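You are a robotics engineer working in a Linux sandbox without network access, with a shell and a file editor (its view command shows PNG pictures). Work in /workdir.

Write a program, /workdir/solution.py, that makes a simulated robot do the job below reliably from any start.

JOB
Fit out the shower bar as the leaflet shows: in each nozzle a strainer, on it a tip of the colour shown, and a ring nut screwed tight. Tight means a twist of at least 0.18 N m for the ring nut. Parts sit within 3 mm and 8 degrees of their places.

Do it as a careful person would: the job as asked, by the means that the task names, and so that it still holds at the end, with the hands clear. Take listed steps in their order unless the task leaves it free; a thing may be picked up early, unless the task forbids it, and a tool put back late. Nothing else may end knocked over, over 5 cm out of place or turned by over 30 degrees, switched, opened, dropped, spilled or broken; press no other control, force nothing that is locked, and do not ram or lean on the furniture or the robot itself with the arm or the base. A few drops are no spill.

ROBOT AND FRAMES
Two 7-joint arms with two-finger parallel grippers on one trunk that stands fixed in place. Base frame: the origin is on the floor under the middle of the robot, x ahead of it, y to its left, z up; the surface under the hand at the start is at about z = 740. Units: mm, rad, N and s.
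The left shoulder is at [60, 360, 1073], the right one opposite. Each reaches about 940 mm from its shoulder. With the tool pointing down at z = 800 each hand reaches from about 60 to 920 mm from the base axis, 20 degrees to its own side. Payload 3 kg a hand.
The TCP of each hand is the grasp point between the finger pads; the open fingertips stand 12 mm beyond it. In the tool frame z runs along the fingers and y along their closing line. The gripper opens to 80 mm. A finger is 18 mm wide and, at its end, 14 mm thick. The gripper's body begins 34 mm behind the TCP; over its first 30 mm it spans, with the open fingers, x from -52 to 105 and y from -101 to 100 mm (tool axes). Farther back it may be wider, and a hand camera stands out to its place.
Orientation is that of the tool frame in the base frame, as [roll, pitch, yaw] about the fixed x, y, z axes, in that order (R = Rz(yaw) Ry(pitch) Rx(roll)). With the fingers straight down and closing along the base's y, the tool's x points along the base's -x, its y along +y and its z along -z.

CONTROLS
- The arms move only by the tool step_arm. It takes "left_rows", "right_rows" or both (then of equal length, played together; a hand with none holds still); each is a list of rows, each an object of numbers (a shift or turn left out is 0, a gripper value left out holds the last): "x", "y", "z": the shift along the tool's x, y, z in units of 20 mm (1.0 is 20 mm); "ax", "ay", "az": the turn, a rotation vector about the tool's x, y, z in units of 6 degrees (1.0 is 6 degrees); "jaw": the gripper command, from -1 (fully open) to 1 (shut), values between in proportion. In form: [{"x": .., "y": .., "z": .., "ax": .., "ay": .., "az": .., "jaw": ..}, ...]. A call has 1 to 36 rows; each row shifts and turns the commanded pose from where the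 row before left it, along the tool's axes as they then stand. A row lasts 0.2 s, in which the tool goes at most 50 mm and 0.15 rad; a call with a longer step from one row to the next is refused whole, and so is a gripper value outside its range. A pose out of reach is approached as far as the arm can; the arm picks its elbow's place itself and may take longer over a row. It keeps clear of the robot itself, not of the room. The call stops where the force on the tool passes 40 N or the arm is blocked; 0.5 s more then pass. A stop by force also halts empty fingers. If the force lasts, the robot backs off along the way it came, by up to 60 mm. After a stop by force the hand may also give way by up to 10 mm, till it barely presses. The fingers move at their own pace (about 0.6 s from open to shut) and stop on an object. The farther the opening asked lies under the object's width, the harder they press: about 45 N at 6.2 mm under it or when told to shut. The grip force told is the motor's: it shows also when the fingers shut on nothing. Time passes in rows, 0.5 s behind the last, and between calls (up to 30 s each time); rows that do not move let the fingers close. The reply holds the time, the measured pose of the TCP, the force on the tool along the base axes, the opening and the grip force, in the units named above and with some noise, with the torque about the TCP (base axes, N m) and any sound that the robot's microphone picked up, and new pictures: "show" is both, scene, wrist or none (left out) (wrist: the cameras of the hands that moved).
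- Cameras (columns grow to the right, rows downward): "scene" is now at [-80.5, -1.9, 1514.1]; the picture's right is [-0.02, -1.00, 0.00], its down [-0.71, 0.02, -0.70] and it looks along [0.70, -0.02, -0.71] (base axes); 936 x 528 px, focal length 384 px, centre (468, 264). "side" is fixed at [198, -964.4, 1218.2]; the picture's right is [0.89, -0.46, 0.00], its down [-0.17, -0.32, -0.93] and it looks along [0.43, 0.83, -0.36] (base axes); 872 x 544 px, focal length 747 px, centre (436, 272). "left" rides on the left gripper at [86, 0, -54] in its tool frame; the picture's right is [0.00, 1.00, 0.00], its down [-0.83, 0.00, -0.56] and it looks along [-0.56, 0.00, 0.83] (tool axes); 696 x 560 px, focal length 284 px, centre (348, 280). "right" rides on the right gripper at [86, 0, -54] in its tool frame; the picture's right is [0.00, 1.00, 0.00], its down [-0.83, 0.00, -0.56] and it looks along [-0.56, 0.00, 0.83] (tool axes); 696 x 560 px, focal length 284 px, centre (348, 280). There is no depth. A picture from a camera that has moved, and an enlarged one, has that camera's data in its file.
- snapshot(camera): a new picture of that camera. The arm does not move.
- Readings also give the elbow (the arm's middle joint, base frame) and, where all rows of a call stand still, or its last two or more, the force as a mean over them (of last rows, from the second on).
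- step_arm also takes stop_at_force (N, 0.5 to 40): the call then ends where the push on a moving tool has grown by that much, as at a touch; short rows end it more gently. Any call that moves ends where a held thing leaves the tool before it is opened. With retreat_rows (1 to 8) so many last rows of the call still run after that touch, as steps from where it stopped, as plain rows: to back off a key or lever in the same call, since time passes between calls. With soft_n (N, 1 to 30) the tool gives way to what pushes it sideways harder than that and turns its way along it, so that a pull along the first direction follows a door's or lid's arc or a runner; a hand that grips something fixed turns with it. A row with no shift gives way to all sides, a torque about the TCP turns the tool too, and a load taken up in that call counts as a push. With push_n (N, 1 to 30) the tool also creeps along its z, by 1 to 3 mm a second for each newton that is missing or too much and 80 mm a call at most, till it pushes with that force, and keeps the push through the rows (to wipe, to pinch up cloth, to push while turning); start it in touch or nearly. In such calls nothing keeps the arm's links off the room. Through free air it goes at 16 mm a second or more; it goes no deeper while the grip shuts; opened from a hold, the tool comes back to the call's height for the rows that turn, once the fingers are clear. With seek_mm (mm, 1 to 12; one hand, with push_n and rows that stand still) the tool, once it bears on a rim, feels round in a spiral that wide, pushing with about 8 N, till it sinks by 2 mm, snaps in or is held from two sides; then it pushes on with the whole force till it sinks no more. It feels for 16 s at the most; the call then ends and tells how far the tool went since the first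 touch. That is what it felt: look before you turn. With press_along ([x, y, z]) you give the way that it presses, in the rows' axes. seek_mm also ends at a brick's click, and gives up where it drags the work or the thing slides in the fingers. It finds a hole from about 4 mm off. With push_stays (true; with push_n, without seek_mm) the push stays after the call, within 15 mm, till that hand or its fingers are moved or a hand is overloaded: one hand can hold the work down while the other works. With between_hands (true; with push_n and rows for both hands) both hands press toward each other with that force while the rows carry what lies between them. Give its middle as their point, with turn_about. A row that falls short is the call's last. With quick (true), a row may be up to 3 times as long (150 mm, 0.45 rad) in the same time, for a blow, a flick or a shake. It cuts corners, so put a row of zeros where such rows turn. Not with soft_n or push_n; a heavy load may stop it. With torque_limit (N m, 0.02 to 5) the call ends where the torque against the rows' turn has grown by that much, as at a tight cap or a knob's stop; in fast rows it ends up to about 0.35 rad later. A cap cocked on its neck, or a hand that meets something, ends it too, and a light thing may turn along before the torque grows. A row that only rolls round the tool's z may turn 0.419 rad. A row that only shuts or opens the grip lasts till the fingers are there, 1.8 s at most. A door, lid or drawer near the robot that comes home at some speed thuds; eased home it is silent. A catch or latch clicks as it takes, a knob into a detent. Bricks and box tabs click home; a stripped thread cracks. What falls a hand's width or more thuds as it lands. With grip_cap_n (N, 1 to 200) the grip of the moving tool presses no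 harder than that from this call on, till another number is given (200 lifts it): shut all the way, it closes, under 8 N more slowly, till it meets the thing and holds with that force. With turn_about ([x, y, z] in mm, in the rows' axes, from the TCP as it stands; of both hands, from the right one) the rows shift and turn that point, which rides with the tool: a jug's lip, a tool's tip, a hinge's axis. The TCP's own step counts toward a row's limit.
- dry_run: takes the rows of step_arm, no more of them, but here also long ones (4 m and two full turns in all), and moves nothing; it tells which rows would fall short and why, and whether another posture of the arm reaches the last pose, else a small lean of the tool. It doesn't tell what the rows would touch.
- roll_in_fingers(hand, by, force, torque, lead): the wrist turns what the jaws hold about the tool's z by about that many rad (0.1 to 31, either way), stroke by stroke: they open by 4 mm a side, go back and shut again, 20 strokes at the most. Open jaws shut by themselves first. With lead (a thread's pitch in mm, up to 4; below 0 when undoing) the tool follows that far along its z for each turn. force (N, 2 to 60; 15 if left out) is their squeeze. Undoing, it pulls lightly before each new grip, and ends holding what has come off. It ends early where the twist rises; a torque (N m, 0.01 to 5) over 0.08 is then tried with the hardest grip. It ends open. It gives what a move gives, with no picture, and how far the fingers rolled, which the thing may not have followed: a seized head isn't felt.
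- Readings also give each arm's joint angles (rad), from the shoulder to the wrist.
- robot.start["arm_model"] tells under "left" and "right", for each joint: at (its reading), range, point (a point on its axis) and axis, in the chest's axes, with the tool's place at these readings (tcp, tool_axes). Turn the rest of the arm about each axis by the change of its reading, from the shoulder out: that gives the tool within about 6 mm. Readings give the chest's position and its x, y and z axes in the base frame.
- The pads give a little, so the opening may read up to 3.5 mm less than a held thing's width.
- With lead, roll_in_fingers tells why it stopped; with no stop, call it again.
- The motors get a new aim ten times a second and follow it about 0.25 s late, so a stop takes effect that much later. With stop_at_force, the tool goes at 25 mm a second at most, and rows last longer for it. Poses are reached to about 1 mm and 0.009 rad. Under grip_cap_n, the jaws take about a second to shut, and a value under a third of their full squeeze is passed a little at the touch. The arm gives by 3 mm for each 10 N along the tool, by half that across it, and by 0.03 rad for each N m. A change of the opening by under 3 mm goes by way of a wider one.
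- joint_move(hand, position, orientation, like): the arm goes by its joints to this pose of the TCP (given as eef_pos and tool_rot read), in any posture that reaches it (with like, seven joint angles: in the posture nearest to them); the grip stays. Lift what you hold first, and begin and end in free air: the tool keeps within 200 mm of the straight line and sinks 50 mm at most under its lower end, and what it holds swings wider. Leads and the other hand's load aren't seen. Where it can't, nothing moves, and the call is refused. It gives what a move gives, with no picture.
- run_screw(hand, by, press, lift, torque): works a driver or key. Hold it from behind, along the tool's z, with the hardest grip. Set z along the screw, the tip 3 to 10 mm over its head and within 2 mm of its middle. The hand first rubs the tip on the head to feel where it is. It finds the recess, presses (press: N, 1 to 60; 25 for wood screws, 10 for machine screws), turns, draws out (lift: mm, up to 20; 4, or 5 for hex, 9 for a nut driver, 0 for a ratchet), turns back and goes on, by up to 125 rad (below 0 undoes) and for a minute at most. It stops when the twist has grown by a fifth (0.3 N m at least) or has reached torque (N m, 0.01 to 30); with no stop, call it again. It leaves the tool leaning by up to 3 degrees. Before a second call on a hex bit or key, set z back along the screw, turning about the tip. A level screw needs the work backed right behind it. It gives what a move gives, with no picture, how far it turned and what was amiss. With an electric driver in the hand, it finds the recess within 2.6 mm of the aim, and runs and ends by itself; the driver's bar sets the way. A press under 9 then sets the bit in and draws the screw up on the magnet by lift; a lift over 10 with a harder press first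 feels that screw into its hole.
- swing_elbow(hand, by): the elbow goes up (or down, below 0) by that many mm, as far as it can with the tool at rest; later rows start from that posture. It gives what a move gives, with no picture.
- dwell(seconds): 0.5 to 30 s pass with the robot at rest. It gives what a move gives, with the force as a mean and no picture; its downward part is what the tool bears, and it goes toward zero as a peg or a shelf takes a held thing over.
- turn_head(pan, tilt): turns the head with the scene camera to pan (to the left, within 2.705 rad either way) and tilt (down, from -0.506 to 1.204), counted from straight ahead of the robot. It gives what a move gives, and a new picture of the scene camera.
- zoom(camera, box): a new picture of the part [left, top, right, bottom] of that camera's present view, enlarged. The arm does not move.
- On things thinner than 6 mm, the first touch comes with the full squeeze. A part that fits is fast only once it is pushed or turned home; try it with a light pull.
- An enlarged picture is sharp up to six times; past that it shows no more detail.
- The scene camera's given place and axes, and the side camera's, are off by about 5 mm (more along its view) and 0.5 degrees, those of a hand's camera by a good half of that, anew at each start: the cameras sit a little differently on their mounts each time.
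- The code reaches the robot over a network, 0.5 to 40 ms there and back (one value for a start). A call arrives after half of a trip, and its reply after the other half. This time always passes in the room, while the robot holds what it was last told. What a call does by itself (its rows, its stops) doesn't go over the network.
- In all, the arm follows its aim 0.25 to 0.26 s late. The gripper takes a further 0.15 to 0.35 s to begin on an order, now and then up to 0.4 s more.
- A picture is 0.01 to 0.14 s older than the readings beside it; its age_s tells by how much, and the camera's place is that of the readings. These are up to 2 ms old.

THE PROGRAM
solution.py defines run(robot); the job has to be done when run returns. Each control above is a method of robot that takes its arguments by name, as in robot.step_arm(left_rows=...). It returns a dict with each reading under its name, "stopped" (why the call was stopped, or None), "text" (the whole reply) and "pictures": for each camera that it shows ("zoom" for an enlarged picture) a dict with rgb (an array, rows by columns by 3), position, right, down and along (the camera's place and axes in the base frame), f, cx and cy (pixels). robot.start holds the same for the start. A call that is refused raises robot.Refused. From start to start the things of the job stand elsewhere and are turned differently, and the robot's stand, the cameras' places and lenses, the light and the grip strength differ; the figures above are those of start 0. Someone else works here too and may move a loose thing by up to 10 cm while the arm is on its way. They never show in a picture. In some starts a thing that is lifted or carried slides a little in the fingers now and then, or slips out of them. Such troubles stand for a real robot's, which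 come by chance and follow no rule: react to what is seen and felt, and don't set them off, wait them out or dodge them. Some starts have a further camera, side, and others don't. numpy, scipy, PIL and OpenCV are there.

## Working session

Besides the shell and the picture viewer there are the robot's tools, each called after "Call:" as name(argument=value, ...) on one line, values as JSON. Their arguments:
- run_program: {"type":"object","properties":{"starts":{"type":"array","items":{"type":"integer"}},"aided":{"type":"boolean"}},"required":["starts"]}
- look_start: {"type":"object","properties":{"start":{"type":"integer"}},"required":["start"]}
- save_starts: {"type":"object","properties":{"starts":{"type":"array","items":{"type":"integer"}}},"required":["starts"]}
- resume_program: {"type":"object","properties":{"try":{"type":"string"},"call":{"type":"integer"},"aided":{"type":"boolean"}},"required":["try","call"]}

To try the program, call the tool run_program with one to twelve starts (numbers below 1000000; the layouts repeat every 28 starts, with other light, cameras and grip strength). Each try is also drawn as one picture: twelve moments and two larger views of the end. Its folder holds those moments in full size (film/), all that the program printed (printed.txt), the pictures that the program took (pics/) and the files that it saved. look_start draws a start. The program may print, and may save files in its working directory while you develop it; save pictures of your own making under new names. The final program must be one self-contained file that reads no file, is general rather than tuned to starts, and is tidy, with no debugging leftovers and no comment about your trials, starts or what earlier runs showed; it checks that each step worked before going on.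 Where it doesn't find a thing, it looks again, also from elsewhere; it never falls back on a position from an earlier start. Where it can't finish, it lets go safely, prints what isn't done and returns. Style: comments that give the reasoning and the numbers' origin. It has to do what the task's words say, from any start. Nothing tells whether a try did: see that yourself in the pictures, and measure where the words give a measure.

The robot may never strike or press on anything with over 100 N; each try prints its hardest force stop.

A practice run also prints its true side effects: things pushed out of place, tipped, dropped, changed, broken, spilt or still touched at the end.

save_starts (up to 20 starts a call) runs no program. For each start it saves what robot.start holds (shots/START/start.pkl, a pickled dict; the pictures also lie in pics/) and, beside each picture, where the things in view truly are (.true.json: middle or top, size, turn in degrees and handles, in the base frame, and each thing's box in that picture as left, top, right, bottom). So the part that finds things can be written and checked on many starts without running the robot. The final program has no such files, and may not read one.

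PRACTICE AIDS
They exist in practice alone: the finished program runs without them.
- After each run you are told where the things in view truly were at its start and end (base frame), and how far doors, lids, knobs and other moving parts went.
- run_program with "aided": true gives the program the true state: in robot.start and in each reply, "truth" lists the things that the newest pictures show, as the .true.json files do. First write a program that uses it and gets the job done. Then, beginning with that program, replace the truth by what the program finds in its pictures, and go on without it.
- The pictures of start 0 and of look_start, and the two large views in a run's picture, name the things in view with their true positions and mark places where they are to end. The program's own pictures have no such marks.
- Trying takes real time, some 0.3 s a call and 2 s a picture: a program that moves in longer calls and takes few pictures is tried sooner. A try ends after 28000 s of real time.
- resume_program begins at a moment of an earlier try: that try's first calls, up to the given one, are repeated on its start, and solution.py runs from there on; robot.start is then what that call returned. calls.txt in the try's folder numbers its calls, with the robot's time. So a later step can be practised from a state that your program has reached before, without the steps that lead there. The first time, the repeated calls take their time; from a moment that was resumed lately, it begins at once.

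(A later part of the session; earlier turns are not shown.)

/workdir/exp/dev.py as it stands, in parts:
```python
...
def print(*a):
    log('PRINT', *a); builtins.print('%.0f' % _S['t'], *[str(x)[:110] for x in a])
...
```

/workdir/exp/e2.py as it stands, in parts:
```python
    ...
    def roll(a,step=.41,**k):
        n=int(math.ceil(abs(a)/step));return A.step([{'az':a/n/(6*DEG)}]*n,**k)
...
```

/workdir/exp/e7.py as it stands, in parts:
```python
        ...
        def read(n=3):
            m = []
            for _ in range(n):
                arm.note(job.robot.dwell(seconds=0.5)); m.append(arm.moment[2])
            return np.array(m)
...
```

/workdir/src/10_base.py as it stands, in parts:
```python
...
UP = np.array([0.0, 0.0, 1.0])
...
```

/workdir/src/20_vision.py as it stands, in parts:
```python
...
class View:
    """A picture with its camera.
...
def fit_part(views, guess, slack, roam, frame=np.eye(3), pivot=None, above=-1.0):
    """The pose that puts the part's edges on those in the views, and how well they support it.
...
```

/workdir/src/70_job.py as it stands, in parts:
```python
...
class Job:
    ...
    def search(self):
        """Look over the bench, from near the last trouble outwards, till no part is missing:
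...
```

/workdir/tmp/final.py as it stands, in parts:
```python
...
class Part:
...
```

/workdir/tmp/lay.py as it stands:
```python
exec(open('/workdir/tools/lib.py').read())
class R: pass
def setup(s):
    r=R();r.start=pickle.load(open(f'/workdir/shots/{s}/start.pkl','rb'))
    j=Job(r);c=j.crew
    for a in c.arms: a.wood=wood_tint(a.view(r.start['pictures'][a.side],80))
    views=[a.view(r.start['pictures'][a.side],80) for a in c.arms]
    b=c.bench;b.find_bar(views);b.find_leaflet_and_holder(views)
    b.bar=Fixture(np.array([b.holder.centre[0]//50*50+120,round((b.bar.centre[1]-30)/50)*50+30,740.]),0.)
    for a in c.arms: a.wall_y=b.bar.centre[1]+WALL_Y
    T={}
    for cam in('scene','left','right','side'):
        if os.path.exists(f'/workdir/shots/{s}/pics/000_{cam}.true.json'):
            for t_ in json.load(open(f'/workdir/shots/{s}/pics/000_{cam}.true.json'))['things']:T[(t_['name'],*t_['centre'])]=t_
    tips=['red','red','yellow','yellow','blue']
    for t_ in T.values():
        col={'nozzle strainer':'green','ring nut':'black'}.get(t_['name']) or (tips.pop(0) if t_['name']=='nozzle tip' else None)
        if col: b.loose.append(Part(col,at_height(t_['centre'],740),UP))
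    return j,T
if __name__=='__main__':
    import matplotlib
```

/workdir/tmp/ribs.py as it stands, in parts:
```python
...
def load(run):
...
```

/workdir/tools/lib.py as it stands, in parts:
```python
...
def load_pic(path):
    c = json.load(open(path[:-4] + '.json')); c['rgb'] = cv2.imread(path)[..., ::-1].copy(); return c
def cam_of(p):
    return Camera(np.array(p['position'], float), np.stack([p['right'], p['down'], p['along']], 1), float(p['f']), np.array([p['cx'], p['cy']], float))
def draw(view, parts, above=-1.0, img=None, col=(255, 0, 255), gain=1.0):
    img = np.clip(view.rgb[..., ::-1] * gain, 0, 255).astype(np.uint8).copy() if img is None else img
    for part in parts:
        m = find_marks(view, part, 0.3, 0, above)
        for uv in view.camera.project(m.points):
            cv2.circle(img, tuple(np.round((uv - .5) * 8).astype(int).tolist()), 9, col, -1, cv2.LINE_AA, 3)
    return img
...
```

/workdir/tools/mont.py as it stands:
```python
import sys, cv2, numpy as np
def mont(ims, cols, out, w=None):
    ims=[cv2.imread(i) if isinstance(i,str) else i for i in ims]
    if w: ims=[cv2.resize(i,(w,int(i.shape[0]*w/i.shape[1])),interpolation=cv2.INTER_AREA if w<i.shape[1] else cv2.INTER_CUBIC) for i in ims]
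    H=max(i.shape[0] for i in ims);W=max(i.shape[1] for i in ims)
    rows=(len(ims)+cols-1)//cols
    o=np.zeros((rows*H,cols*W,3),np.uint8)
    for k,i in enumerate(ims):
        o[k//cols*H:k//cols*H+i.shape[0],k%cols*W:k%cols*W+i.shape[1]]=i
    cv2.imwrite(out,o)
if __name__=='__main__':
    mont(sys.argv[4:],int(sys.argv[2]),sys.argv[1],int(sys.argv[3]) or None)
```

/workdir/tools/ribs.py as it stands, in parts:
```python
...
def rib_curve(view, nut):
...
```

View /workdir/tmp/v.jpg

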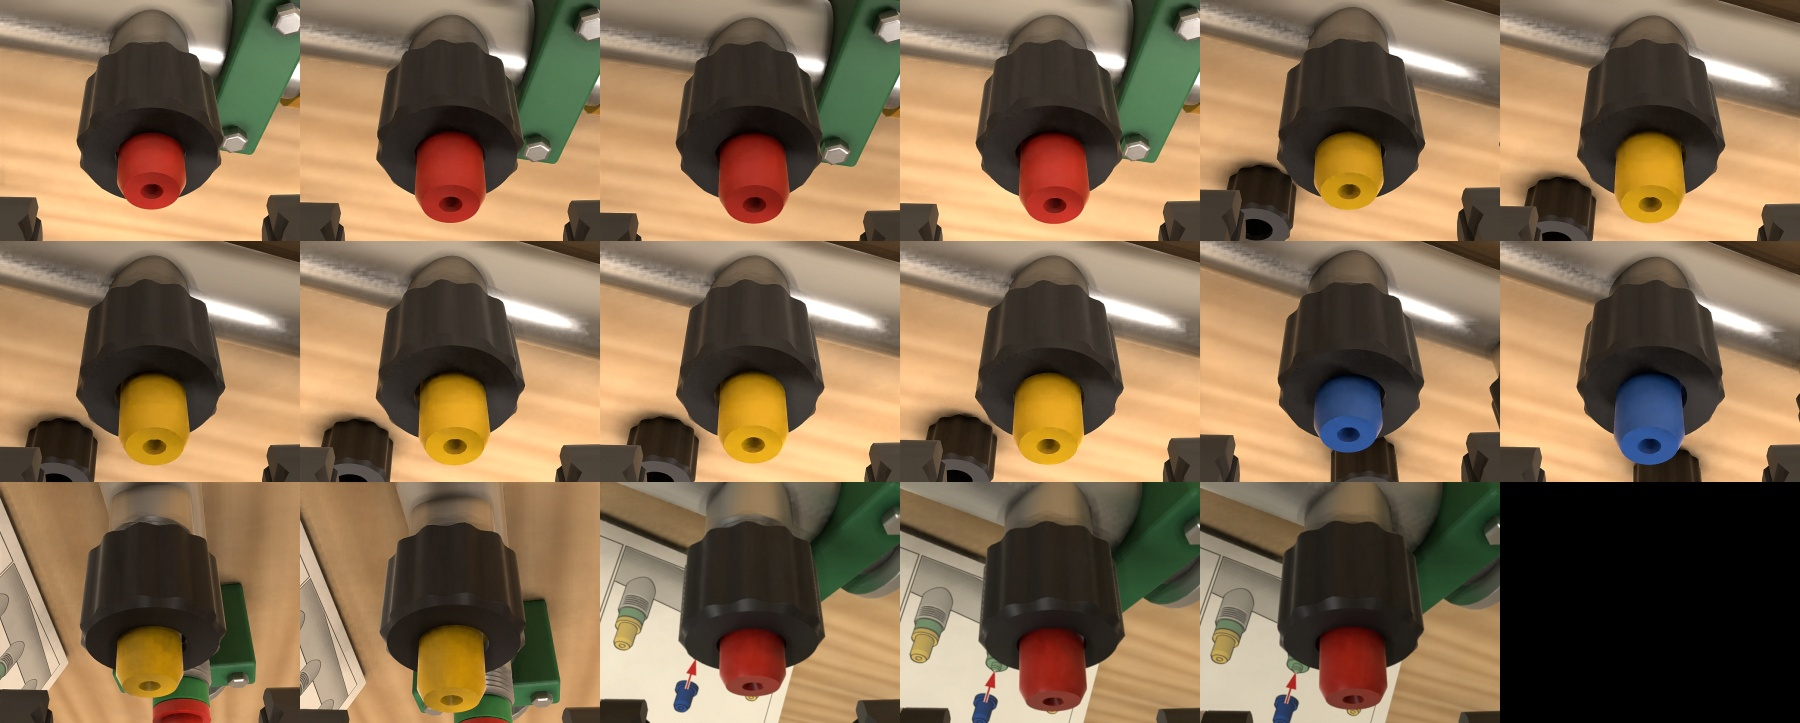

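```bash
cd /workdir && cat > tools/handyaw.py <<'E'
import sys,glob,json,os,math,numpy as np
run=sys.argv[1]
fs=sorted(glob.glob(run+'/pics/*_zoom.json'),key=lambda p:int(os.path.basename(p).split('_')[0]))
for f in fs:
    n=int(os.path.basename(f).split('_')[0])
    if n<int(sys.argv[2]): continue
    c=json.load(open(f)); r=np.array(c['right']); a=np.array(c['along']); d=np.array(c['down'])
    # tool axes from the camera
    z=0.83*a-0.56*d; x=-0.56*a-0.83*d
    tcp=np.array(c['position'])-86*x+54*z
    print(n,'tcp',tcp.round(),'yaw %.1f'%(math.degrees(math.atan2(r[1],r[0]))-90),'lean %.0f'%math.degrees(math.acos(min(1,-z[2]/np.linalg.norm(z)))))
E
python3 tools/handyaw.py runs/035_start19 395; echo;  python3 tools/handyaw.py runs/035_start16 465
```

```text
398 tcp [429.  97. 801.] yaw -30.4 lean 0
406 tcp [431.  90. 761.] yaw -30.0 lean 0
410 tcp [770. 169. 889.] yaw -15.2 lean 0
417 tcp [771. 170. 864.] yaw -15.2 lean 0
421 tcp [770. 169. 856.] yaw 80.1 lean 0
474 tcp [770. 170. 856.] yaw 80.1 lean 0
479 tcp [642. -29. 801.] yaw -30.0 lean 0
489 tcp [642. -30. 761.] yaw -30.0 lean 0
492 tcp [769.  30. 890.] yaw -30.0 lean 0
499 tcp [771.  30. 866.] yaw -30.0 lean 0
502 tcp [771.  30. 856.] yaw 70.0 lean 0
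547 tcp [771.  30. 855.] yaw 70.1 lean 0
587 tcp [770.  30. 855.] yaw 70.0 lean 0
617 tcp [770.  30. 855.] yaw 69.7 lean 0
650 tcp [770.  30. 855.] yaw 70.1 lean 0
678 tcp [770.  30. 855.] yaw 69.8 lean 0
686 tcp [ 683. -328.  802.] yaw -45.0 lean 0
693 tcp [ 682. -328.  760.] yaw -44.9 lean 0
697 tcp [ 770. -111.  889.] yaw 14.7 lean 1
703 tcp [ 770. -110.  863.] yaw 14.7 lean 1
709 tcp [ 770. -110.  855.] yaw -155.5 lean 0
752 tcp [ 768. -110.  854.] yaw -155.4 lean 0
783 tcp [ 769. -110.  854.] yaw -155.8 lean 0
811 tcp [ 769. -110.  854.] yaw -155.8 lean 0
841 tcp [ 769. -110.  855.] yaw -155.5 lean 0
848 tcp [ 651. -260.  801.] yaw -60.3 lean 0
854 tcp [ 651. -260.  761.] yaw -60.3 lean 0
858 tcp [768. -41. 889.] yaw 29.8 lean 1
866 tcp [769. -40. 864.] yaw 29.8 lean 1
871 tcp [768. -40. 854.] yaw -150.8 lean 0
919 tcp [769. -40. 856.] yaw -151.1 lean 0
927 tcp [712.  23. 802.] yaw -0.1 lean 21
931 tcp [712.  24. 762.] yaw -0.1 lean 21
934 tcp [771.  99. 891.] yaw -30.3 lean 21
940 tcp [770. 101. 866.] yaw -30.3 lean 21
944 tcp [770. 100. 855.] yaw 75.0 lean 0
982 tcp [771. 100. 854.] yaw 74.7 lean 0

474 tcp [ 595. -528.  760.] yaw -15.1 lean 0
478 tcp [ 822. -259.  888.] yaw -0.1 lean 0
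489 tcp [ 819. -260.  863.] yaw -0.1 lean 0
493 tcp [ 819. -260.  855.] yaw -167.3 lean 0
533 tcp [ 820. -261.  854.] yaw -167.6 lean 0
572 tcp [ 818. -260.  856.] yaw -167.5 lean 0
603 tcp [ 820. -259.  854.] yaw -167.6 lean 0
608 tcp [ 806. -358.  802.] yaw 60.0 lean 0
613 tcp [ 807. -362.  761.] yaw 60.0 lean 1
616 tcp [ 823. -192.  889.] yaw 15.0 lean 0
625 tcp [ 819. -189.  867.] yaw 15.0 lean 1
630 tcp [ 820. -190.  854.] yaw -162.3 lean 0
696 tcp [ 818. -190.  854.] yaw -162.5 lean 0
734 tcp [ 819. -190.  854.] yaw -162.6 lean 0
767 tcp [ 818. -189.  854.] yaw -162.4 lean 0
803 tcp [ 821. -191.  855.] yaw -162.5 lean 0
835 tcp [ 821. -191.  854.] yaw -162.3 lean 0
841 tcp [ 621. -202.  802.] yaw 15.3 lean 7
851 tcp [ 618. -202.  761.] yaw 14.9 lean 7
855 tcp [ 819. -122.  889.] yaw 30.1 lean 7
863 tcp [ 820. -119.  864.] yaw 30.0 lean 7
866 tcp [ 820. -119.  855.] yaw -157.5 lean 0
905 tcp [ 819. -120.  854.] yaw -157.6 lean 0
911 tcp [ 693. -185.  801.] yaw 14.8 lean 14
916 tcp [ 692. -184.  762.] yaw 15.3 lean 14
919 tcp [819. -49. 892.] yaw 30.3 lean 14
926 tcp [821. -50. 868.] yaw 30.2 lean 14
928 tcp [818. -49. 853.] yaw 81.0 lean 15
998 tcp [819. -50. 854.] yaw 81.0 lean 14
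1009 tcp [ 523. -176.  800.] yaw -45.1 lean 14
1016 tcp [ 522. -176.  762.] yaw -44.7 lean 14
1020 tcp [819.  22. 892.] yaw -30.0 lean 14
1027 tcp [823.  21. 865.] yaw -30.0 lean 14
1030 tcp [822.  21. 855.] yaw 28.8 lean 21
1095 tcp [820.  20. 855.] yaw 28.8 lean 21
1129 tcp [820.  22. 855.] yaw 28.7 lean 21
```

```bash
cd /workdir && python3 - <<'E'
import glob,re
for d in sorted(glob.glob('runs/029_*')):
    first=None
    for l in open(d+'/log.txt'):
        m=re.search(r'screw (\d)',l)
        if m: first=None; idx=m.group(1)
        m=re.search(r'RIBS (\S+) true ?(\S*) err',l)
        if m and first is None and m.group(2): first=float(m.group(2))
        if 'TWISTS' in l and first is not None:
            w=l.split('TWISTS')[1].split()
            print(d[-7:],idx,'g',w[1],' '.join('%s:%s'%('?' if p.split(':')[0]=='?' else '%.0f'%((first-float(p.split(':')[0])+180)%360-180),p.split(':')[1].replace('0.','.')) for p in w[2:]))
E
```

```text
start13 2 g 35.8 -8:.25 -6:.24 -4:.24 -2:.26 0:.38 0:.78
start13 2 g 36.0 6:.17 8:.12 10:.23 12:.23 14:.31 16:.36 17:.25 19:.40 21:.59
start13 0 g 35.9 9:.24 11:.16 13:.23 15:.23 16:.41 18:.50 20:.58
start13 4 g 35.8 -12:.04 -10:.04 -8:.05 -6:.03 -4:.00 -2:.06 0:.06 2:.06 4:.07 6:.10 8:.14 10:.17 12:.22 13:.25 15:.41 17:.43 18:.42
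start13 3 g 35.9 4:.06 6:.10 8:.08 10:.19 12:.21 14:.27 15:.16 16:.44 17:.36 17:.25 18:.21 18:.29 18:.22 18:.14 18:.08 18:.41
start13 1 g 35.6 6:.12 8:.16 10:.12 12:.18 14:.17 16:.29 17:.40 20:.29 21:.44 23:.44
start30 0 g 21.5 6:.14 8:.21 10:.18 12:.29 14:.41 16:.41 17:.57
start30 2 g 22.2 6:.14 8:.12 10:.27 12:.29 13:.24 15:.31 17:.51 18:.40 18:.49
start30 1 g 20.7 2:.09 4:.05 6:.12 8:.16 9:.16 9:.17 9:.08 9:.06 10:.11 12:.24 13:.30 15:.30 16:.41 18:.45 19:.46
start30 4 g 21.9 5:.10 7:.20 9:.01 11:.17 13:.34 15:.41 16:.38
start30 3 g 21.9 11:.24 13:.30 14:.31 16:.38 17:.39 17:.42
start32 1 g 36.4 9:.08 11:.20 13:.22 15:.38 17:.50 19:.38
start32 2 g 32.9 4:.09 6:.12 8:.13 10:.02 11:.18 13:.06 14:.26 15:.23 15:.26 15:.22 15:.19 16:.33 18:.41 19:.46 21:.51
start32 0 g 36.3 -3:.24 -1:.06 1:.10 3:.11 5:.13 7:.14 9:.27 11:.25 13:.29 14:.30 16:.51 18:.30 20:.43 21:.55
start32 4 g 36.2 6:.10 8:.11 10:.21 12:.29 14:.12 16:.14 17:.31 19:.58 21:.34 22:.67
start32 3 g 36.4 -4:.25 -2:.25 -1:.64 -1:.58 -1:.57
start32 3 g 32.6 3:.10 5:.12 7:.09 9:.13 11:.24 12:.26 13:.24 13:.24 13:.20 13:.11 14:.32 16:.21 18:.44 19:.68
start35 1 g 26.5 8:.12 10:.16 12:.26 13:.39 15:.39 17:.38
start35 3 g 24.0 -6:.23 -3:.25 -1:.06 1:.08 3:.01 5:.12 7:.12 9:.19 10:.24 12:.31 12:.21 13:.26 13:.23 13:.16 14:.13 14:.15 14:.12 14:.08 14:.16 14:.35 16:.35 17:.41
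start35 4 g 26.2 6:.08 8:.12 10:.28 11:.31 13:.36 15:.41 16:.44
start35 0 g 26.1 -11:.19 -9:.23 -7:.21 -5:.06 -3:.06 -1:.11 1:.06 3:.02 5:.15 7:.11 8:.17 11:.14 12:.34 14:.39 16:.26 17:.36
start35 2 g 26.0 -11:.16 -9:.20 -7:.25 -5:.20 -3:.21 -1:.01 1:.03 3:.12 6:.05 7:.12 9:.12 11:.14 12:.31 13:.17 13:.28 14:.25 14:.21 14:.16 14:.13 15:.16 15:-.04 15:.19 15:.34 16:.41 18:.49
start40 0 g 35.8 2:.06 4:.09 6:.13 8:.13 10:.13 11:.28 13:.35 15:.45 16:.39
start40 1 g 36.2 11:.07 12:.06 14:.20 16:.35 18:.50 20:.32 21:.55
start40 2 g 36.2 8:.06 10:.15 12:.18 14:.04 15:.42 17:.43 19:.57
start40 4 g 35.6 -13:.16 -11:.23 -9:.03 -7:.04 -5:.03 -3:.01 -1:.10 1:.04 3:.07 5:.09 7:.18 8:.17 9:.17 10:.14 10:.18 12:.20 14:.17 15:.34 17:.55 19:.40
start40 3 g 36.5 0:.43 0:.62 0:.64
start40 3 g 36.4 14:.12 14:.12 15:.33 16:.25 18:.50 19:.21 21:.44 22:.56
start62 4 g 28.8 9:.17 11:.21 13:.19 14:.38 16:.27 18:.57 20:.35
start62 2 g 27.5 4:.05 6:.10 8:.14 9:.21 10:.15 11:.10 11:.27 13:.24 14:.27 16:.33 17:.39 19:.54 20:.56
start62 0 g 28.6 11:.08 13:.33 15:.23 17:.57 19:.46 20:.47
start62 1 g 28.7 7:.11 9:.22 11:.20 12:.30 14:.28 16:.39 18:.32 19:.42 21:.61
start62 3 g 28.7 7:.17 9:.14 11:.14 13:.26 14:.19 16:.36 18:.38 20:.42
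start65 0 g 34.8 -4:.28 -3:.23 0:.27 0:.75
start65 0 g 35.3 3:.10 5:.11 7:.12 9:.15 10:.25 12:.25 12:.18 13:.19 13:.14 13:.10 14:.18 15:.29 17:.46 18:.40 20:.45
start65 2 g 35.4 -10:.00 -9:.22 -7:.23 -5:.25 -3:.26 -1:-.04 1:.04 3:.04 5:.13 7:.17 8:.23 10:.17 11:.26 13:.18 13:.20 14:.17 14:.09 14:.12 15:.44 16:.46 18:.34
start65 4 g 35.2 -1:.32 1:.06 3:.11 5:-.08 7:.16 9:.14 11:.10 13:.19 15:.38 16:.29 18:.49 20:.41
start65 3 g 35.0 6:.15 8:.13 10:.21 12:.23 14:.26 16:.38 18:.44 19:.47
start65 1 g 34.7 10:.22 12:.27 14:.26 16:.45 17:.54 19:.62
start69 0 g 32.1 8:.14 10:.20 12:.19 14:.28 16:.51 17:.46 19:.41
start69 1 g 31.8 6:.19 8:.16 10:.22 12:.32 14:.35 16:.21 17:.37 17:.46
start69 4 g 32.0 9:.22 11:.25 12:.34 14:.21 16:.46 18:.42
start69 3 g 32.0 10:.22 12:.34 14:.30 16:.16 17:.56 19:.24 21:.55
start69 2 g 30.5 0:.05 2:.06 3:.01 4:.11 5:-.01 7:.13 9:.21 10:.29 12:.32 14:.39 15:.47 17:.22 19:.51
```

```bash
cd /workdir && ls exp runs | tr '\n' ' '; for d in runs/027* runs/028*; do echo $d; head -c 1800 $d/printed.txt; done 2>/dev/null | cut -c1-400 | head -70
```

```text
exp: dev.py drop.py e1.py e2.py e3.py e4.py e5.py e6.py e7.py e8.py r1.py r2.py r3.py r4.py r5.py r6.py torq.py x.py  runs: 002_start0 003_start0 004_start0 005_start0 006_start0 007_start0 008_start1 008_start2 008_start4 008_start5 008_start6 008_start9 009_start0 009_start12 009_start2 009_start3 009_start4 009_start7 010_start1 011_start1 012_start1 013_start0 013_start1 014_start12 014_start2 014_start3 014_start4 014_start7 014_start9 015_start10 015_start11 015_start13 015_start5 015_start6 015_start9 016_start0 016_start1 016_start10 016_start5 016_start8 016_start9 017_start30 017_start31 017_start32 017_start34 017_start35 017_start39 017_start40 017_start41 018_start1 018_start33 019_start1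 019_start33 019_start58 019_start62 020_start1 020_start28 020_start29 020_start57 021_start28 022_start28 023_start28 024_start28 025_start1 026_start1 026_start10 026_start30 026_start35 026_start39 026_start40 026_start62 026_start69 027_start69 028_start69 029_start13 029_start30 029_start32 029_start35 029_start40 029_start62 029_start65 029_start69 031_start120 031_start151 031_start58 031_start87 032_start120 033_start120 034_start120 035_start14 035_start15 035_start16 035_start17 035_start18 035_start19 035_start20 036_start14 037_start14 038_start14 runs/027_start69
runs/028_start69
```

```bash
cd /workdir && P=runs/035_start14/pics; python3 tools/mont.py tmp/v.jpg 4 440 $P/356_zoom.png $P/365_right.png $P/391_right.png $P/393_zoom.png $P/399_zoom.png $P/402_zoom.png $P/406_right.png $P/408_zoom.png $P/414_zoom.png $P/418_zoom.png $P/430_zoom.png $P/433_zoom.png $P/435_left.png $P/441_zoom.png $P/444_zoom.png; python3 tools/handyaw.py runs/035_start14 390; grep -l -i crack runs/*/*.txt; cat tmp/t10.py; cat exp/torq.py | head -60
```

```text
393 tcp [714. -17. 799.] yaw -166.5 lean 4
399 tcp [723. -17. 849.] yaw -17.3 lean 7
402 tcp [724. -17. 850.] yaw 72.5 lean 7
408 tcp [715. -20. 796.] yaw 16.1 lean 10
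414 tcp [715. -20. 756.] yaw 16.1 lean 10
418 tcp [519.  81. 780.] yaw -269.7 lean 10
430 tcp [523.  91. 847.] yaw -75.3 lean 7
433 tcp [521.  91. 849.] yaw 14.7 lean 7
441 tcp [743.  -0. 849.] yaw -17.1 lean 7
444 tcp [744.  -1. 849.] yaw 72.7 lean 7
# offline: fallen parts (also upside down) near a filled bar -> relays needed
exec(open('/workdir/tmp/lay.py').read().split("if __name__")[0])
import time
def _p(p): return 'None' if p is None else 'y%.0f l%.0f' % (p.yaw / DEG, p.lean / DEG)
rng=np.random.default_rng(int(sys.argv[2]))
j,T=setup(int(sys.argv[1])); b=j.bench
b.loose=[p for p in b.loose if p.colour=='black'][:2]
for i in range(5):
    for c in ('green','red')+(('black',) if i!=1 else ()): b.stacks[i].append(Part(c,b.nozzle(i).foot+SEAT[SHAPE[c]]*UP,UP))
for k in range(int(sys.argv[3])):
    col,t=[('black',180),('black',90),('red',102),('green',80),('black',0)][k%5]; t*=DEG
    while True:
        at=b.bar.point(rng.uniform(-150,100),rng.uniform(-330,330)); a=rng.uniform(0,6.28)
        p=Part(col,at_height(at,760),math.sin(t)*heading(a)+math.cos(t)*UP)
        pts=p.hoops(p.shape.section); p.foot[2]+=740-pts[:,2].min()
        if min(bl.clearance(p.hoops(p.shape.section)) for bl in b.blocks())>0: break
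    out=[];t0=time.time();p0=p
    for n in range(5):
        b.loose.append(p); m=j.planner.relay(p); b.loose.remove(p)
        if not m.arm: out.append('NONE');break
        held=in_hand(p,m.pick.tcp,m.pick.axes);put=j.planner.set_down(m.arm,held,m.pick,j.planner.free_spots(p.foot),b.blocks())[1]
        p=held_at(held,put.tcp,put.axes); drop=p.hoops(p.shape.section)[:,2].min()-740
        out.append('%s[%s>%s t%.0f d%.1f c%.0f]'%(m.arm.side[0],_p(m.pick),_p(put),p.tilt/DEG,drop,m.cost))
        if p.tilt<RIGHTS_ITSELF[p.shape]+5*DEG: break
        tt=(180 if p.tilt>150*DEG else {'black':90,'red':102,'green':80}[col])*DEG
        p=Part(col,p.foot.copy(),math.sin(tt)*unit(p.axis*LEVEL+1e-6)+math.cos(tt)*UP); p.foot[2]+=740-p.hoops(p.shape.section)[:,2].min()
    print(col,'t%.0f'%(t/DEG),(p0.middle-b.bar.centre)[:2].round(),'%.0f'%(a/DEG),*out,'%.0fs'%(time.time()-t0),flush=True)


# measure how tight each nut is at the end, by undoing it (practice only)
def _torq_hook(job):
    back = job.stand_back
    def back2():
        log('ALLDONE', job.left_to_do(), job.tight)
        out = []
        for i in sorted(job.tight):
            arm, start, stroke = job.planner.strokes(i)
            pose = Pose(start.tcp, start.yaw - stroke, start.lean)
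            job.crew.travel(arm, pose.shifted(35 * UP), opening=SCREW_OPENING)
            arm.snapshot()
            arm.follow([pose], 6, stop_at_force=8); arm.settle(pose); arm.grip(0, 200)
            def yaw(): return min((x for x in arm.reply['truth'] if x['name'] == 'ring nut'), key=lambda x: length(x['centre'] - arm.tcp))['yaw']
            y0, seq = yaw(), []
            for k in range(36):
                arm.twist(0.045, pace=0.015); seq.append((wrap((yaw() - y0) * DEG) / DEG, -arm.moment[2]))
                if len(seq) > 3 and seq[-1][0] > 8 and max(m for _, m in seq[-3:]) < 0.08: break
            free = next((a for k, (a, m) in enumerate(seq) if max(m for _, m in seq[k:]) < 0.08), np.nan)
            log('BREAK', i, 'free after %.0f deg' % free, ' '.join('%.0f:%.2f' % x for x in seq)); out.append('%.0f' % free)
            arm.grip(SCREW_OPENING); arm.slide(40 * UP, 10)
        print('degrees to free', *out, 'twists', *['%.2f' % job.tight[i] for i in sorted(job.tight)])
        back()
    job.stand_back = back2
HOOKS.append(_torq_hook)
```

View /workdir/tmp/v.jpg

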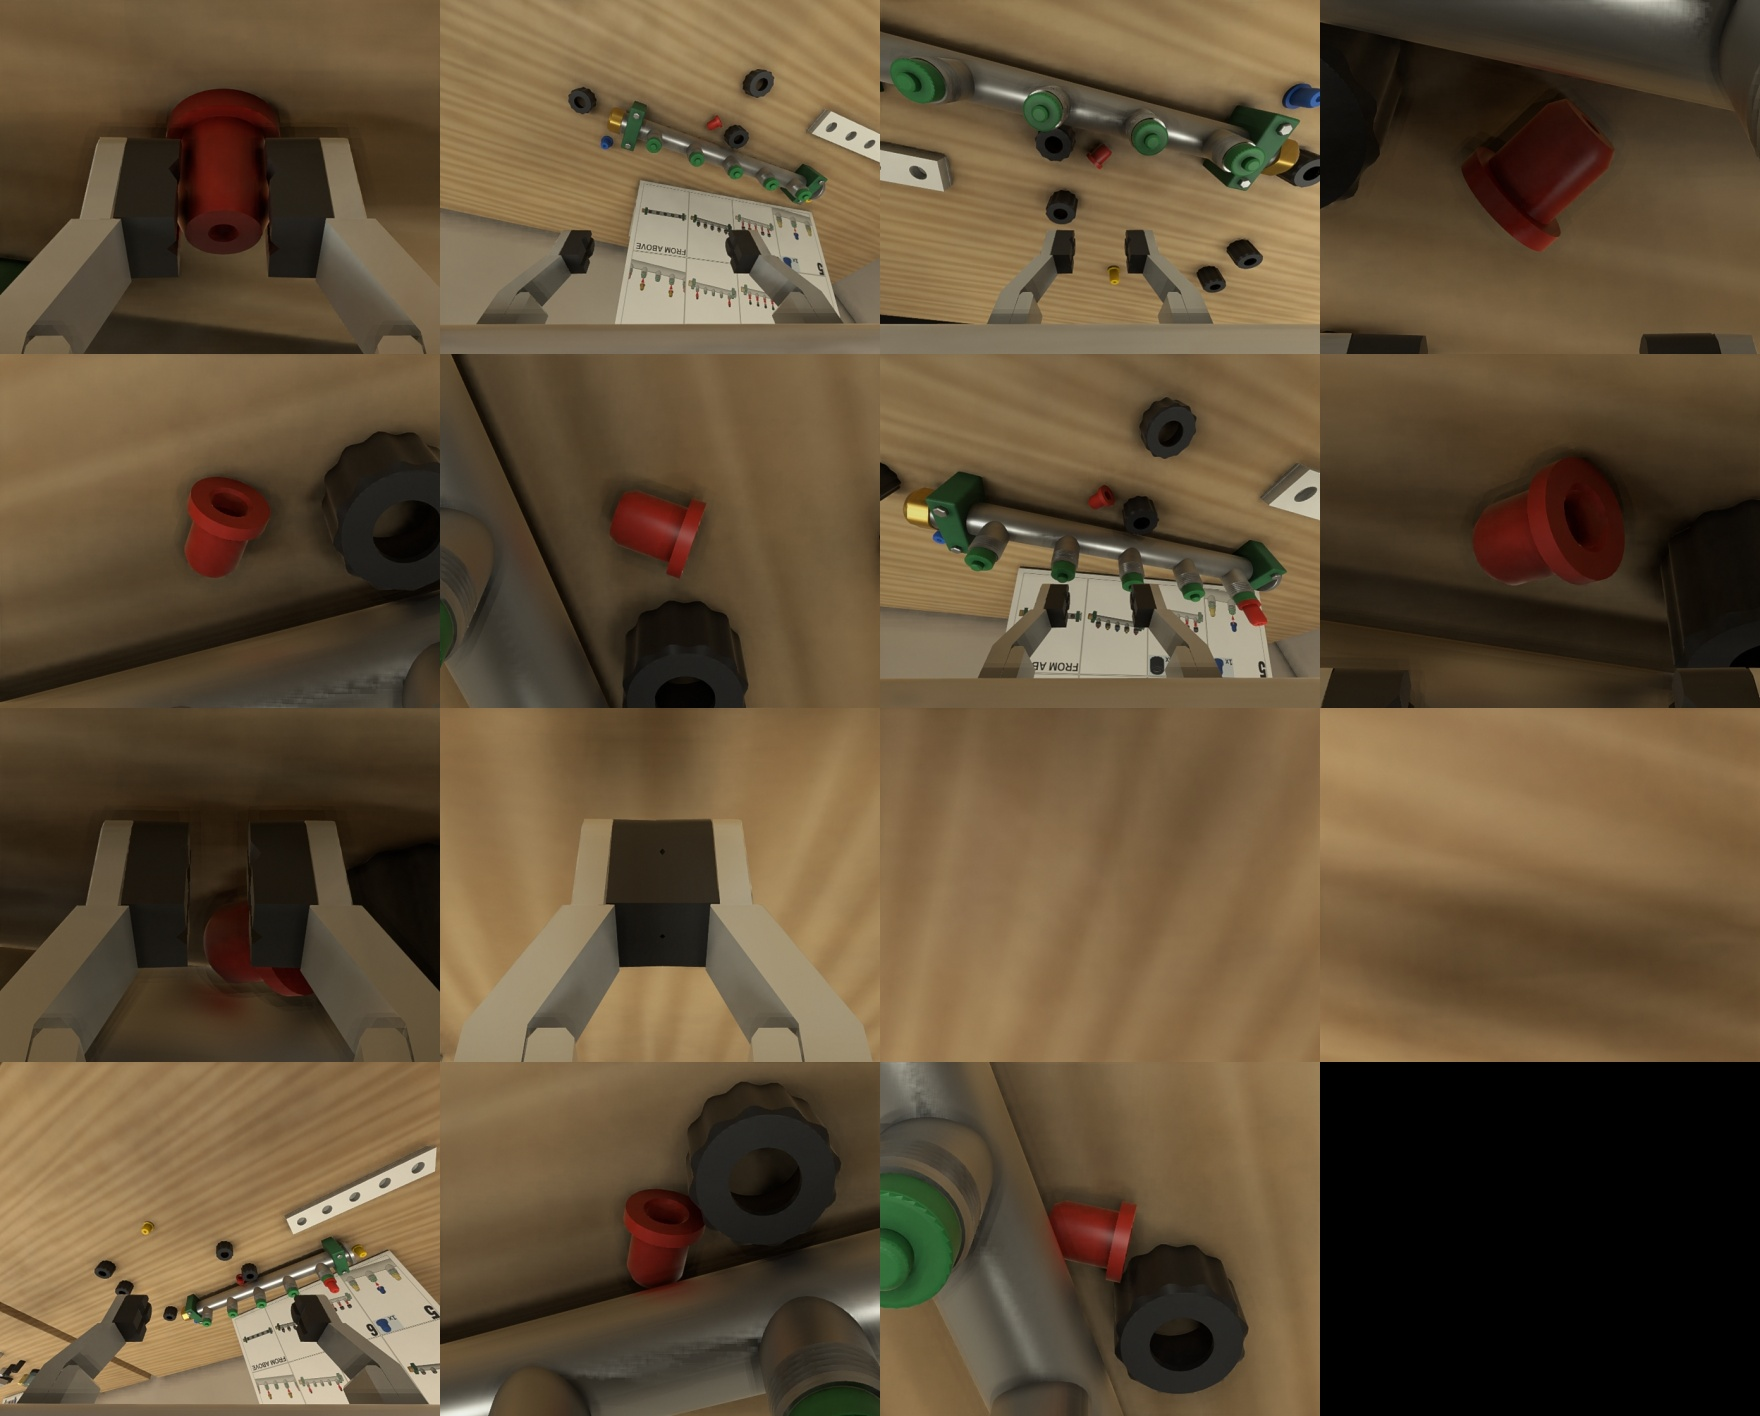

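```bash
cd /workdir && cat > tmp/rg.py <<'E'
src=open('/workdir/tools/ribs.py').read().split("if __name__")[0]; exec(src)
ims=[]
for run,n,x,y,yaw in [(19,489,642,-30,-60),(19,693,683,-328,-120),(19,854,651,-260,105),(19,931,711,24,-50),(16,474,596,-528,-133),(16,613,807,-361,-140),(16,851,619,-201,-130),(16,916,693,-183,78)]:
    p=load_pic(f'runs/035_start{run}/pics/{n}_zoom.png'); v=View(p['rgb'],cam_of(p),np.zeros(3))
    seen,s=fit_part([v],Part('black',np.array([x,y,740.]),UP),(5,5,3,.02,.02,0),8)
    seen,s=fit_part([v],seen,(1,1,2,.02,.02,0),2)
    c=rib_curve(v,seen); print(run,n,'s %.2f'%s,'ribs',c.argmax(),'true',yaw%30,np.roll(c,15-c.argmax())[9:22].round())
    ims.append(draw(v,[seen],gain=2))
mont(ims,4,'tmp/v.jpg',440)
E
python3 tmp/rg.py; grep -h RIBS runs/029*/log.txt | awk '{print $7}' | sort -n | uniq -c | tr '\n' ';'; cat tmp/lay.py
```

```text
19 489 s 0.52 ribs 0 true 0 [41. 43. 47. 56. 69. 84. 88. 80. 59. 49. 46. 39. 33.]
19 693 s 0.53 ribs 29 true 0 [33. 36. 39. 46. 56. 72. 79. 78. 73. 68. 58. 51. 45.]
19 854 s 0.60 ribs 16 true 15 [ 44.  48.  58.  72.  89. 100. 101.  98.  88.  75.  65.  58.  50.]
19 931 s 0.55 ribs 9 true 10 [21. 24. 31. 38. 46. 51. 52. 47. 48. 50. 49. 45. 39.]
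16 474 s 0.49 ribs 17 true 17 [44. 48. 52. 67. 82. 89. 91. 86. 74. 60. 50. 46. 41.]
16 613 s 0.52 ribs 10 true 10 [49. 52. 55. 61. 76. 87. 93. 93. 91. 79. 64. 48. 38.]
16 851 s 0.50 ribs 20 true 20 [41. 47. 57. 67. 76. 85. 87. 79. 67. 56. 45. 41. 37.]
16 916 s 0.51 ribs 18 true 18 [32. 38. 48. 56. 58. 59. 61. 57. 51. 46. 42. 38. 34.]
      1 -2.0;      5 -1.0;     55 0.0;     17 1.0;      6 2.0;exec(open('/workdir/tools/lib.py').read())
class R: pass
def setup(s):
    r=R();r.start=pickle.load(open(f'/workdir/shots/{s}/start.pkl','rb'))
    j=Job(r);c=j.crew
    for a in c.arms: a.wood=wood_tint(a.view(r.start['pictures'][a.side],80))
    views=[a.view(r.start['pictures'][a.side],80) for a in c.arms]
    b=c.bench;b.find_bar(views);b.find_leaflet_and_holder(views)
    b.bar=Fixture(np.array([b.holder.centre[0]//50*50+120,round((b.bar.centre[1]-30)/50)*50+30,740.]),0.)
    for a in c.arms: a.wall_y=b.bar.centre[1]+WALL_Y
    T={}
    for cam in('scene','left','right','side'):
        if os.path.exists(f'/workdir/shots/{s}/pics/000_{cam}.true.json'):
            for t_ in json.load(open(f'/workdir/shots/{s}/pics/000_{cam}.true.json'))['things']:T[(t_['name'],*t_['centre'])]=t_
    tips=['red','red','yellow','yellow','blue']
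    for t_ in T.values():
        col={'nozzle strainer':'green','ring nut':'black'}.get(t_['name']) or (tips.pop(0) if t_['name']=='nozzle tip' else None)
        if col: b.loose.append(Part(col,at_height(t_['centre'],740),UP))
    return j,T
if __name__=='__main__':
    import matplotlib
```

```bash
cd /workdir && wc -l src/*.py && md5sum solution.py && cat src/10_base.py src/15_parts.py
```

```text
   81 src/10_base.py
  115 src/15_parts.py
  273 src/20_vision.py
  288 src/30_arm.py
  237 src/40_bench.py
  193 src/50_moves.py
  284 src/60_plan.py
  112 src/65_nut.py
  405 src/70_job.py
 1988 total
2616f7b3f9603f001e28fb4c300679b0  solution.py
"""Fit out the shower bar: in each of its five nozzles a strainer, on that a tip, and a ring nut.

Everything is found with the two hand cameras. Wide pictures give the bar, the leaflet, the holder
and the loose parts by their colours. Enlarged ones give a part's pose to a few tenths of a mm, by
laying the edges of its known shape on them. The nozzles' rims, seen from several sides, serve to
set the cameras true.

The job then goes step by step in the leaflet's order, each step planned from what has been seen
last. A part is looked at before it is gripped, again in the fingers, and once more on its nozzle.
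One that has been moved or has fallen is looked for, stood up if need be, and fitted afresh. A nut
counts as tight when it is down, has borne the twist, and is seen to have turned past its seat;
one that has merely snagged on its tip is eased and tightened again.
"""

import math
from contextlib import suppress
from dataclasses import dataclass
from functools import cache, partial
from itertools import product

import cv2
import numpy as np
from scipy.ndimage import map_coordinates
from scipy.optimize import least_squares, minimize
from scipy.spatial.transform import Rotation

# ---------------------------------------------------------------------------------------------
# Geometry (mm and rad, base frame)
# ---------------------------------------------------------------------------------------------

DEG = math.pi / 180
UP = np.array([0.0, 0.0, 1.0])
LEVEL = np.array([1.0, 1.0, 0.0])        # drops the height from a vector
BENCH_Z = 740.0


def length(v):
    return float(np.linalg.norm(v))


def unit(v):
    return v / (length(v) + 1e-9)


def turn(rotvec):
    return Rotation.from_rotvec(rotvec).as_matrix()


def rotvec(matrix):
    return Rotation.from_matrix(matrix).as_rotvec()


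def wrap(angle, middle=0.0):
    return middle + (angle - middle + math.pi) % (2 * math.pi) - math.pi


def heading(angle):
    return np.array([math.cos(angle), math.sin(angle), 0.0])


def at_height(point, z):
    return np.array([point[0], point[1], z], float)


def tool_axes(yaw, lean):
    """Tool frame with a level closing line. At yaw 0 the hand's camera is on the robot's side;
    lean 0 is fingers down, and more lowers the camera's side."""
    ahead, closing = heading(yaw), heading(yaw + math.pi / 2)
    along = math.sin(lean) * ahead - math.cos(lean) * UP
    return np.stack([-math.cos(lean) * ahead - math.sin(lean) * UP, closing, along], 1)


def frame_along(axis):
    """Some frame whose z is the axis."""
    x = np.cross([0.0, 1.0, 0.0] if abs(axis[1]) < 0.9 else [1.0, 0.0, 0.0], axis)
    x /= length(x)
    return np.stack([x, np.cross(axis, x), axis], 1)


def shortfall(value, wanted):
    return max(0.0, wanted - value)


# ---------------------------------------------------------------------------------------------
# The things of the job. Sizes were measured in enlarged hand camera pictures from several sides.
# ---------------------------------------------------------------------------------------------

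class Shape:
    """A turned part, given by (radius, height over its foot) pairs.

    section goes round the cut face, rings are the edges that show crisply, flanks are the walls
    whose outline shows (the pads hold it by the last), and lumps are the convex pieces that carry
    the part's colour.
    """

    CELL = 0.1

    def __init__(self, section, rings, flanks=(), lumps=()):
        self.rings, self.flanks, self.lumps = rings, flanks, lumps
        self.section = np.array(section, float)
        self.radius, self.height = self.section.max(0)
        # The cut face as a picture, mirrored about the axis and a shade thin, so that the
        # part's own skin does not count as hiding an edge.
        solid = np.zeros((600, 600), np.uint8)
        for side in (-1, 1):
            cv2.fillPoly(solid, [self._cells(self.section * [side, 1])], 1)
        self._solid = cv2.erode(solid, np.ones((5, 5), np.uint8))

    def _cells(self, pairs):
        return np.clip(np.round(pairs / self.CELL) + [300, 100], 0, 599).astype(np.int32)

    def edges(self, eye, above):
        """Points and tangents of the edges seen from the eye, all in the part's own frame."""
        points, tangents = [], []
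        for r, z in self.rings:
            a = np.linspace(0, 2 * math.pi, int(5 * r) + 8, endpoint=False)
            points.append(np.stack([r * np.cos(a), r * np.sin(a), np.full_like(a, z)], 1))
            tangents.append(np.stack([-np.sin(a), np.cos(a), 0 * a], 1))
        for (r0, z0), (r1, z1) in self.flanks:
            cosine = (r0 + (r1 - r0) / (z1 - z0) * (eye[2] - z0)) / (length(eye[:2]) + 1e-6)
            for side in (-1, 1) if abs(cosine) < 1 else ():
                out = heading(math.atan2(eye[1], eye[0]) + side * math.acos(cosine))
                line = np.linspace(r0 * out + z0 * UP, r1 * out + z1 * UP, int(z1 - z0))[1:-1]
                points.append(line)
                tangents.append(np.tile((r1 - r0) / (z1 - z0) * out + UP, (len(line), 1)))
        points, tangents = np.concatenate(points), np.concatenate(tangents)
        rays = (eye - points) / np.linalg.norm(eye - points, axis=1, keepdims=True)
        walk = points[:, None] + rays[:, None] * np.geomspace(0.6, 45, 24)[:, None]
        cells = self._cells(np.stack([np.hypot(walk[..., 0], walk[..., 1]), walk[..., 2]], -1))
        seen = ~self._solid[cells[..., 1], cells[..., 0]].any(1) & (points[:, 2] >= above)
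        return points[seen], tangents[seen]


NOZZLE = Shape(section=[(9.52, -9), (13, -9), (13, -1.1), (11.92, 0), (9.52, 0)],
               rings=[(9.52, 0), (11.92, 0)])
STRAINER = Shape(
    section=[(0, 0), (7, 0), (7.9, 1), (7.9, 23), (10.9, 23), (10.9, 30.8), (10.2, 31.4), (4.4, 31.4), (4.4, 35.4),
             (3.7, 36.3), (0, 36.3)],
    rings=[(7.7, 1.2), (10.9, 22.8), (10.85, 30.8), (3.7, 36.3)],
    flanks=[((7.9, 1), (7.9, 23)), ((10.9, 23), (10.9, 31))],
    lumps=[[(10.9, 23), (10.9, 31)], [(4.4, 31), (4.2, 36)]])
TIP = Shape(
    section=[(5, 0), (11, 0), (11, 4), (8, 4), (8, 18), (6.4, 22), (2.5, 22), (2.5, 6), (5, 6)],
    rings=[(5, 0), (11, 0), (11, 4), (6.4, 22), (2.5, 22)],
    flanks=[((8, 4), (8, 18))],
    lumps=[[(11, 0), (11, 4)], [(8, 4), (8, 18), (6.4, 22)]])
NUT = Shape(
    section=[(13.3, 0), (16.5, 0), (17.6, 1.5), (17.6, 24), (16.5, 25.6), (8.6, 25.6), (8.6, 22), (13.3, 22)],
    rings=[(13.3, 0), (16.5, 0), (16.5, 25.6), (8.6, 25.6)],
    flanks=[((18.2, 1.5), (18.2, 24))],
    lumps=[[(16.5, 0), (18.2, 1.5), (18.2, 24), (16.5, 25.6)]])
SHAPE = {'green': STRAINER, 'red': TIP, 'yellow': TIP, 'blue': TIP, 'black': NUT}


@dataclass(eq=False)
class Part:
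    colour: str
    foot: np.ndarray
    axis: np.ndarray                     # from the foot to the top
    doubt: float = 0.5                   # how far off the place may be, mm

    @property
    def shape(self):
        return SHAPE.get(self.colour, NOZZLE)

    @property
    def middle(self):
        return self.foot + self.axis * self.shape.height / 2

    @property
    def core(self):
        """Middle of what carries the colour: a strainer has it on its collar only."""
        return self.foot + self.axis * 28 if self.shape is STRAINER else self.middle

    @property
    def tilt(self):
        return math.acos(np.clip(self.axis[2], -1, 1))

    @property
    def lowest(self):
        return self.hoops(self.shape.section)[:, 2].min()

    def hoops(self, pairs, n=24):
        """Points round the part at these (radius, height) pairs."""
        a = np.linspace(0, 2 * math.pi, n, endpoint=False)
        local = [np.stack([r * np.cos(a), r * np.sin(a), np.full(n, z)], 1) for r, z in pairs]
        return self.foot + np.concatenate(local) @ frame_along(self.axis).T

    def moved(self, shift=0.0, rotation=np.eye(3), pivot=0.0):
        return Part(self.colour, pivot + shift + rotation @ (self.foot - pivot), rotation @ self.axis)

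    def copy(self):
        return self.moved()

    def take_pose(self, other):
        self.foot, self.axis, self.doubt = other.foot, other.axis, other.doubt
```

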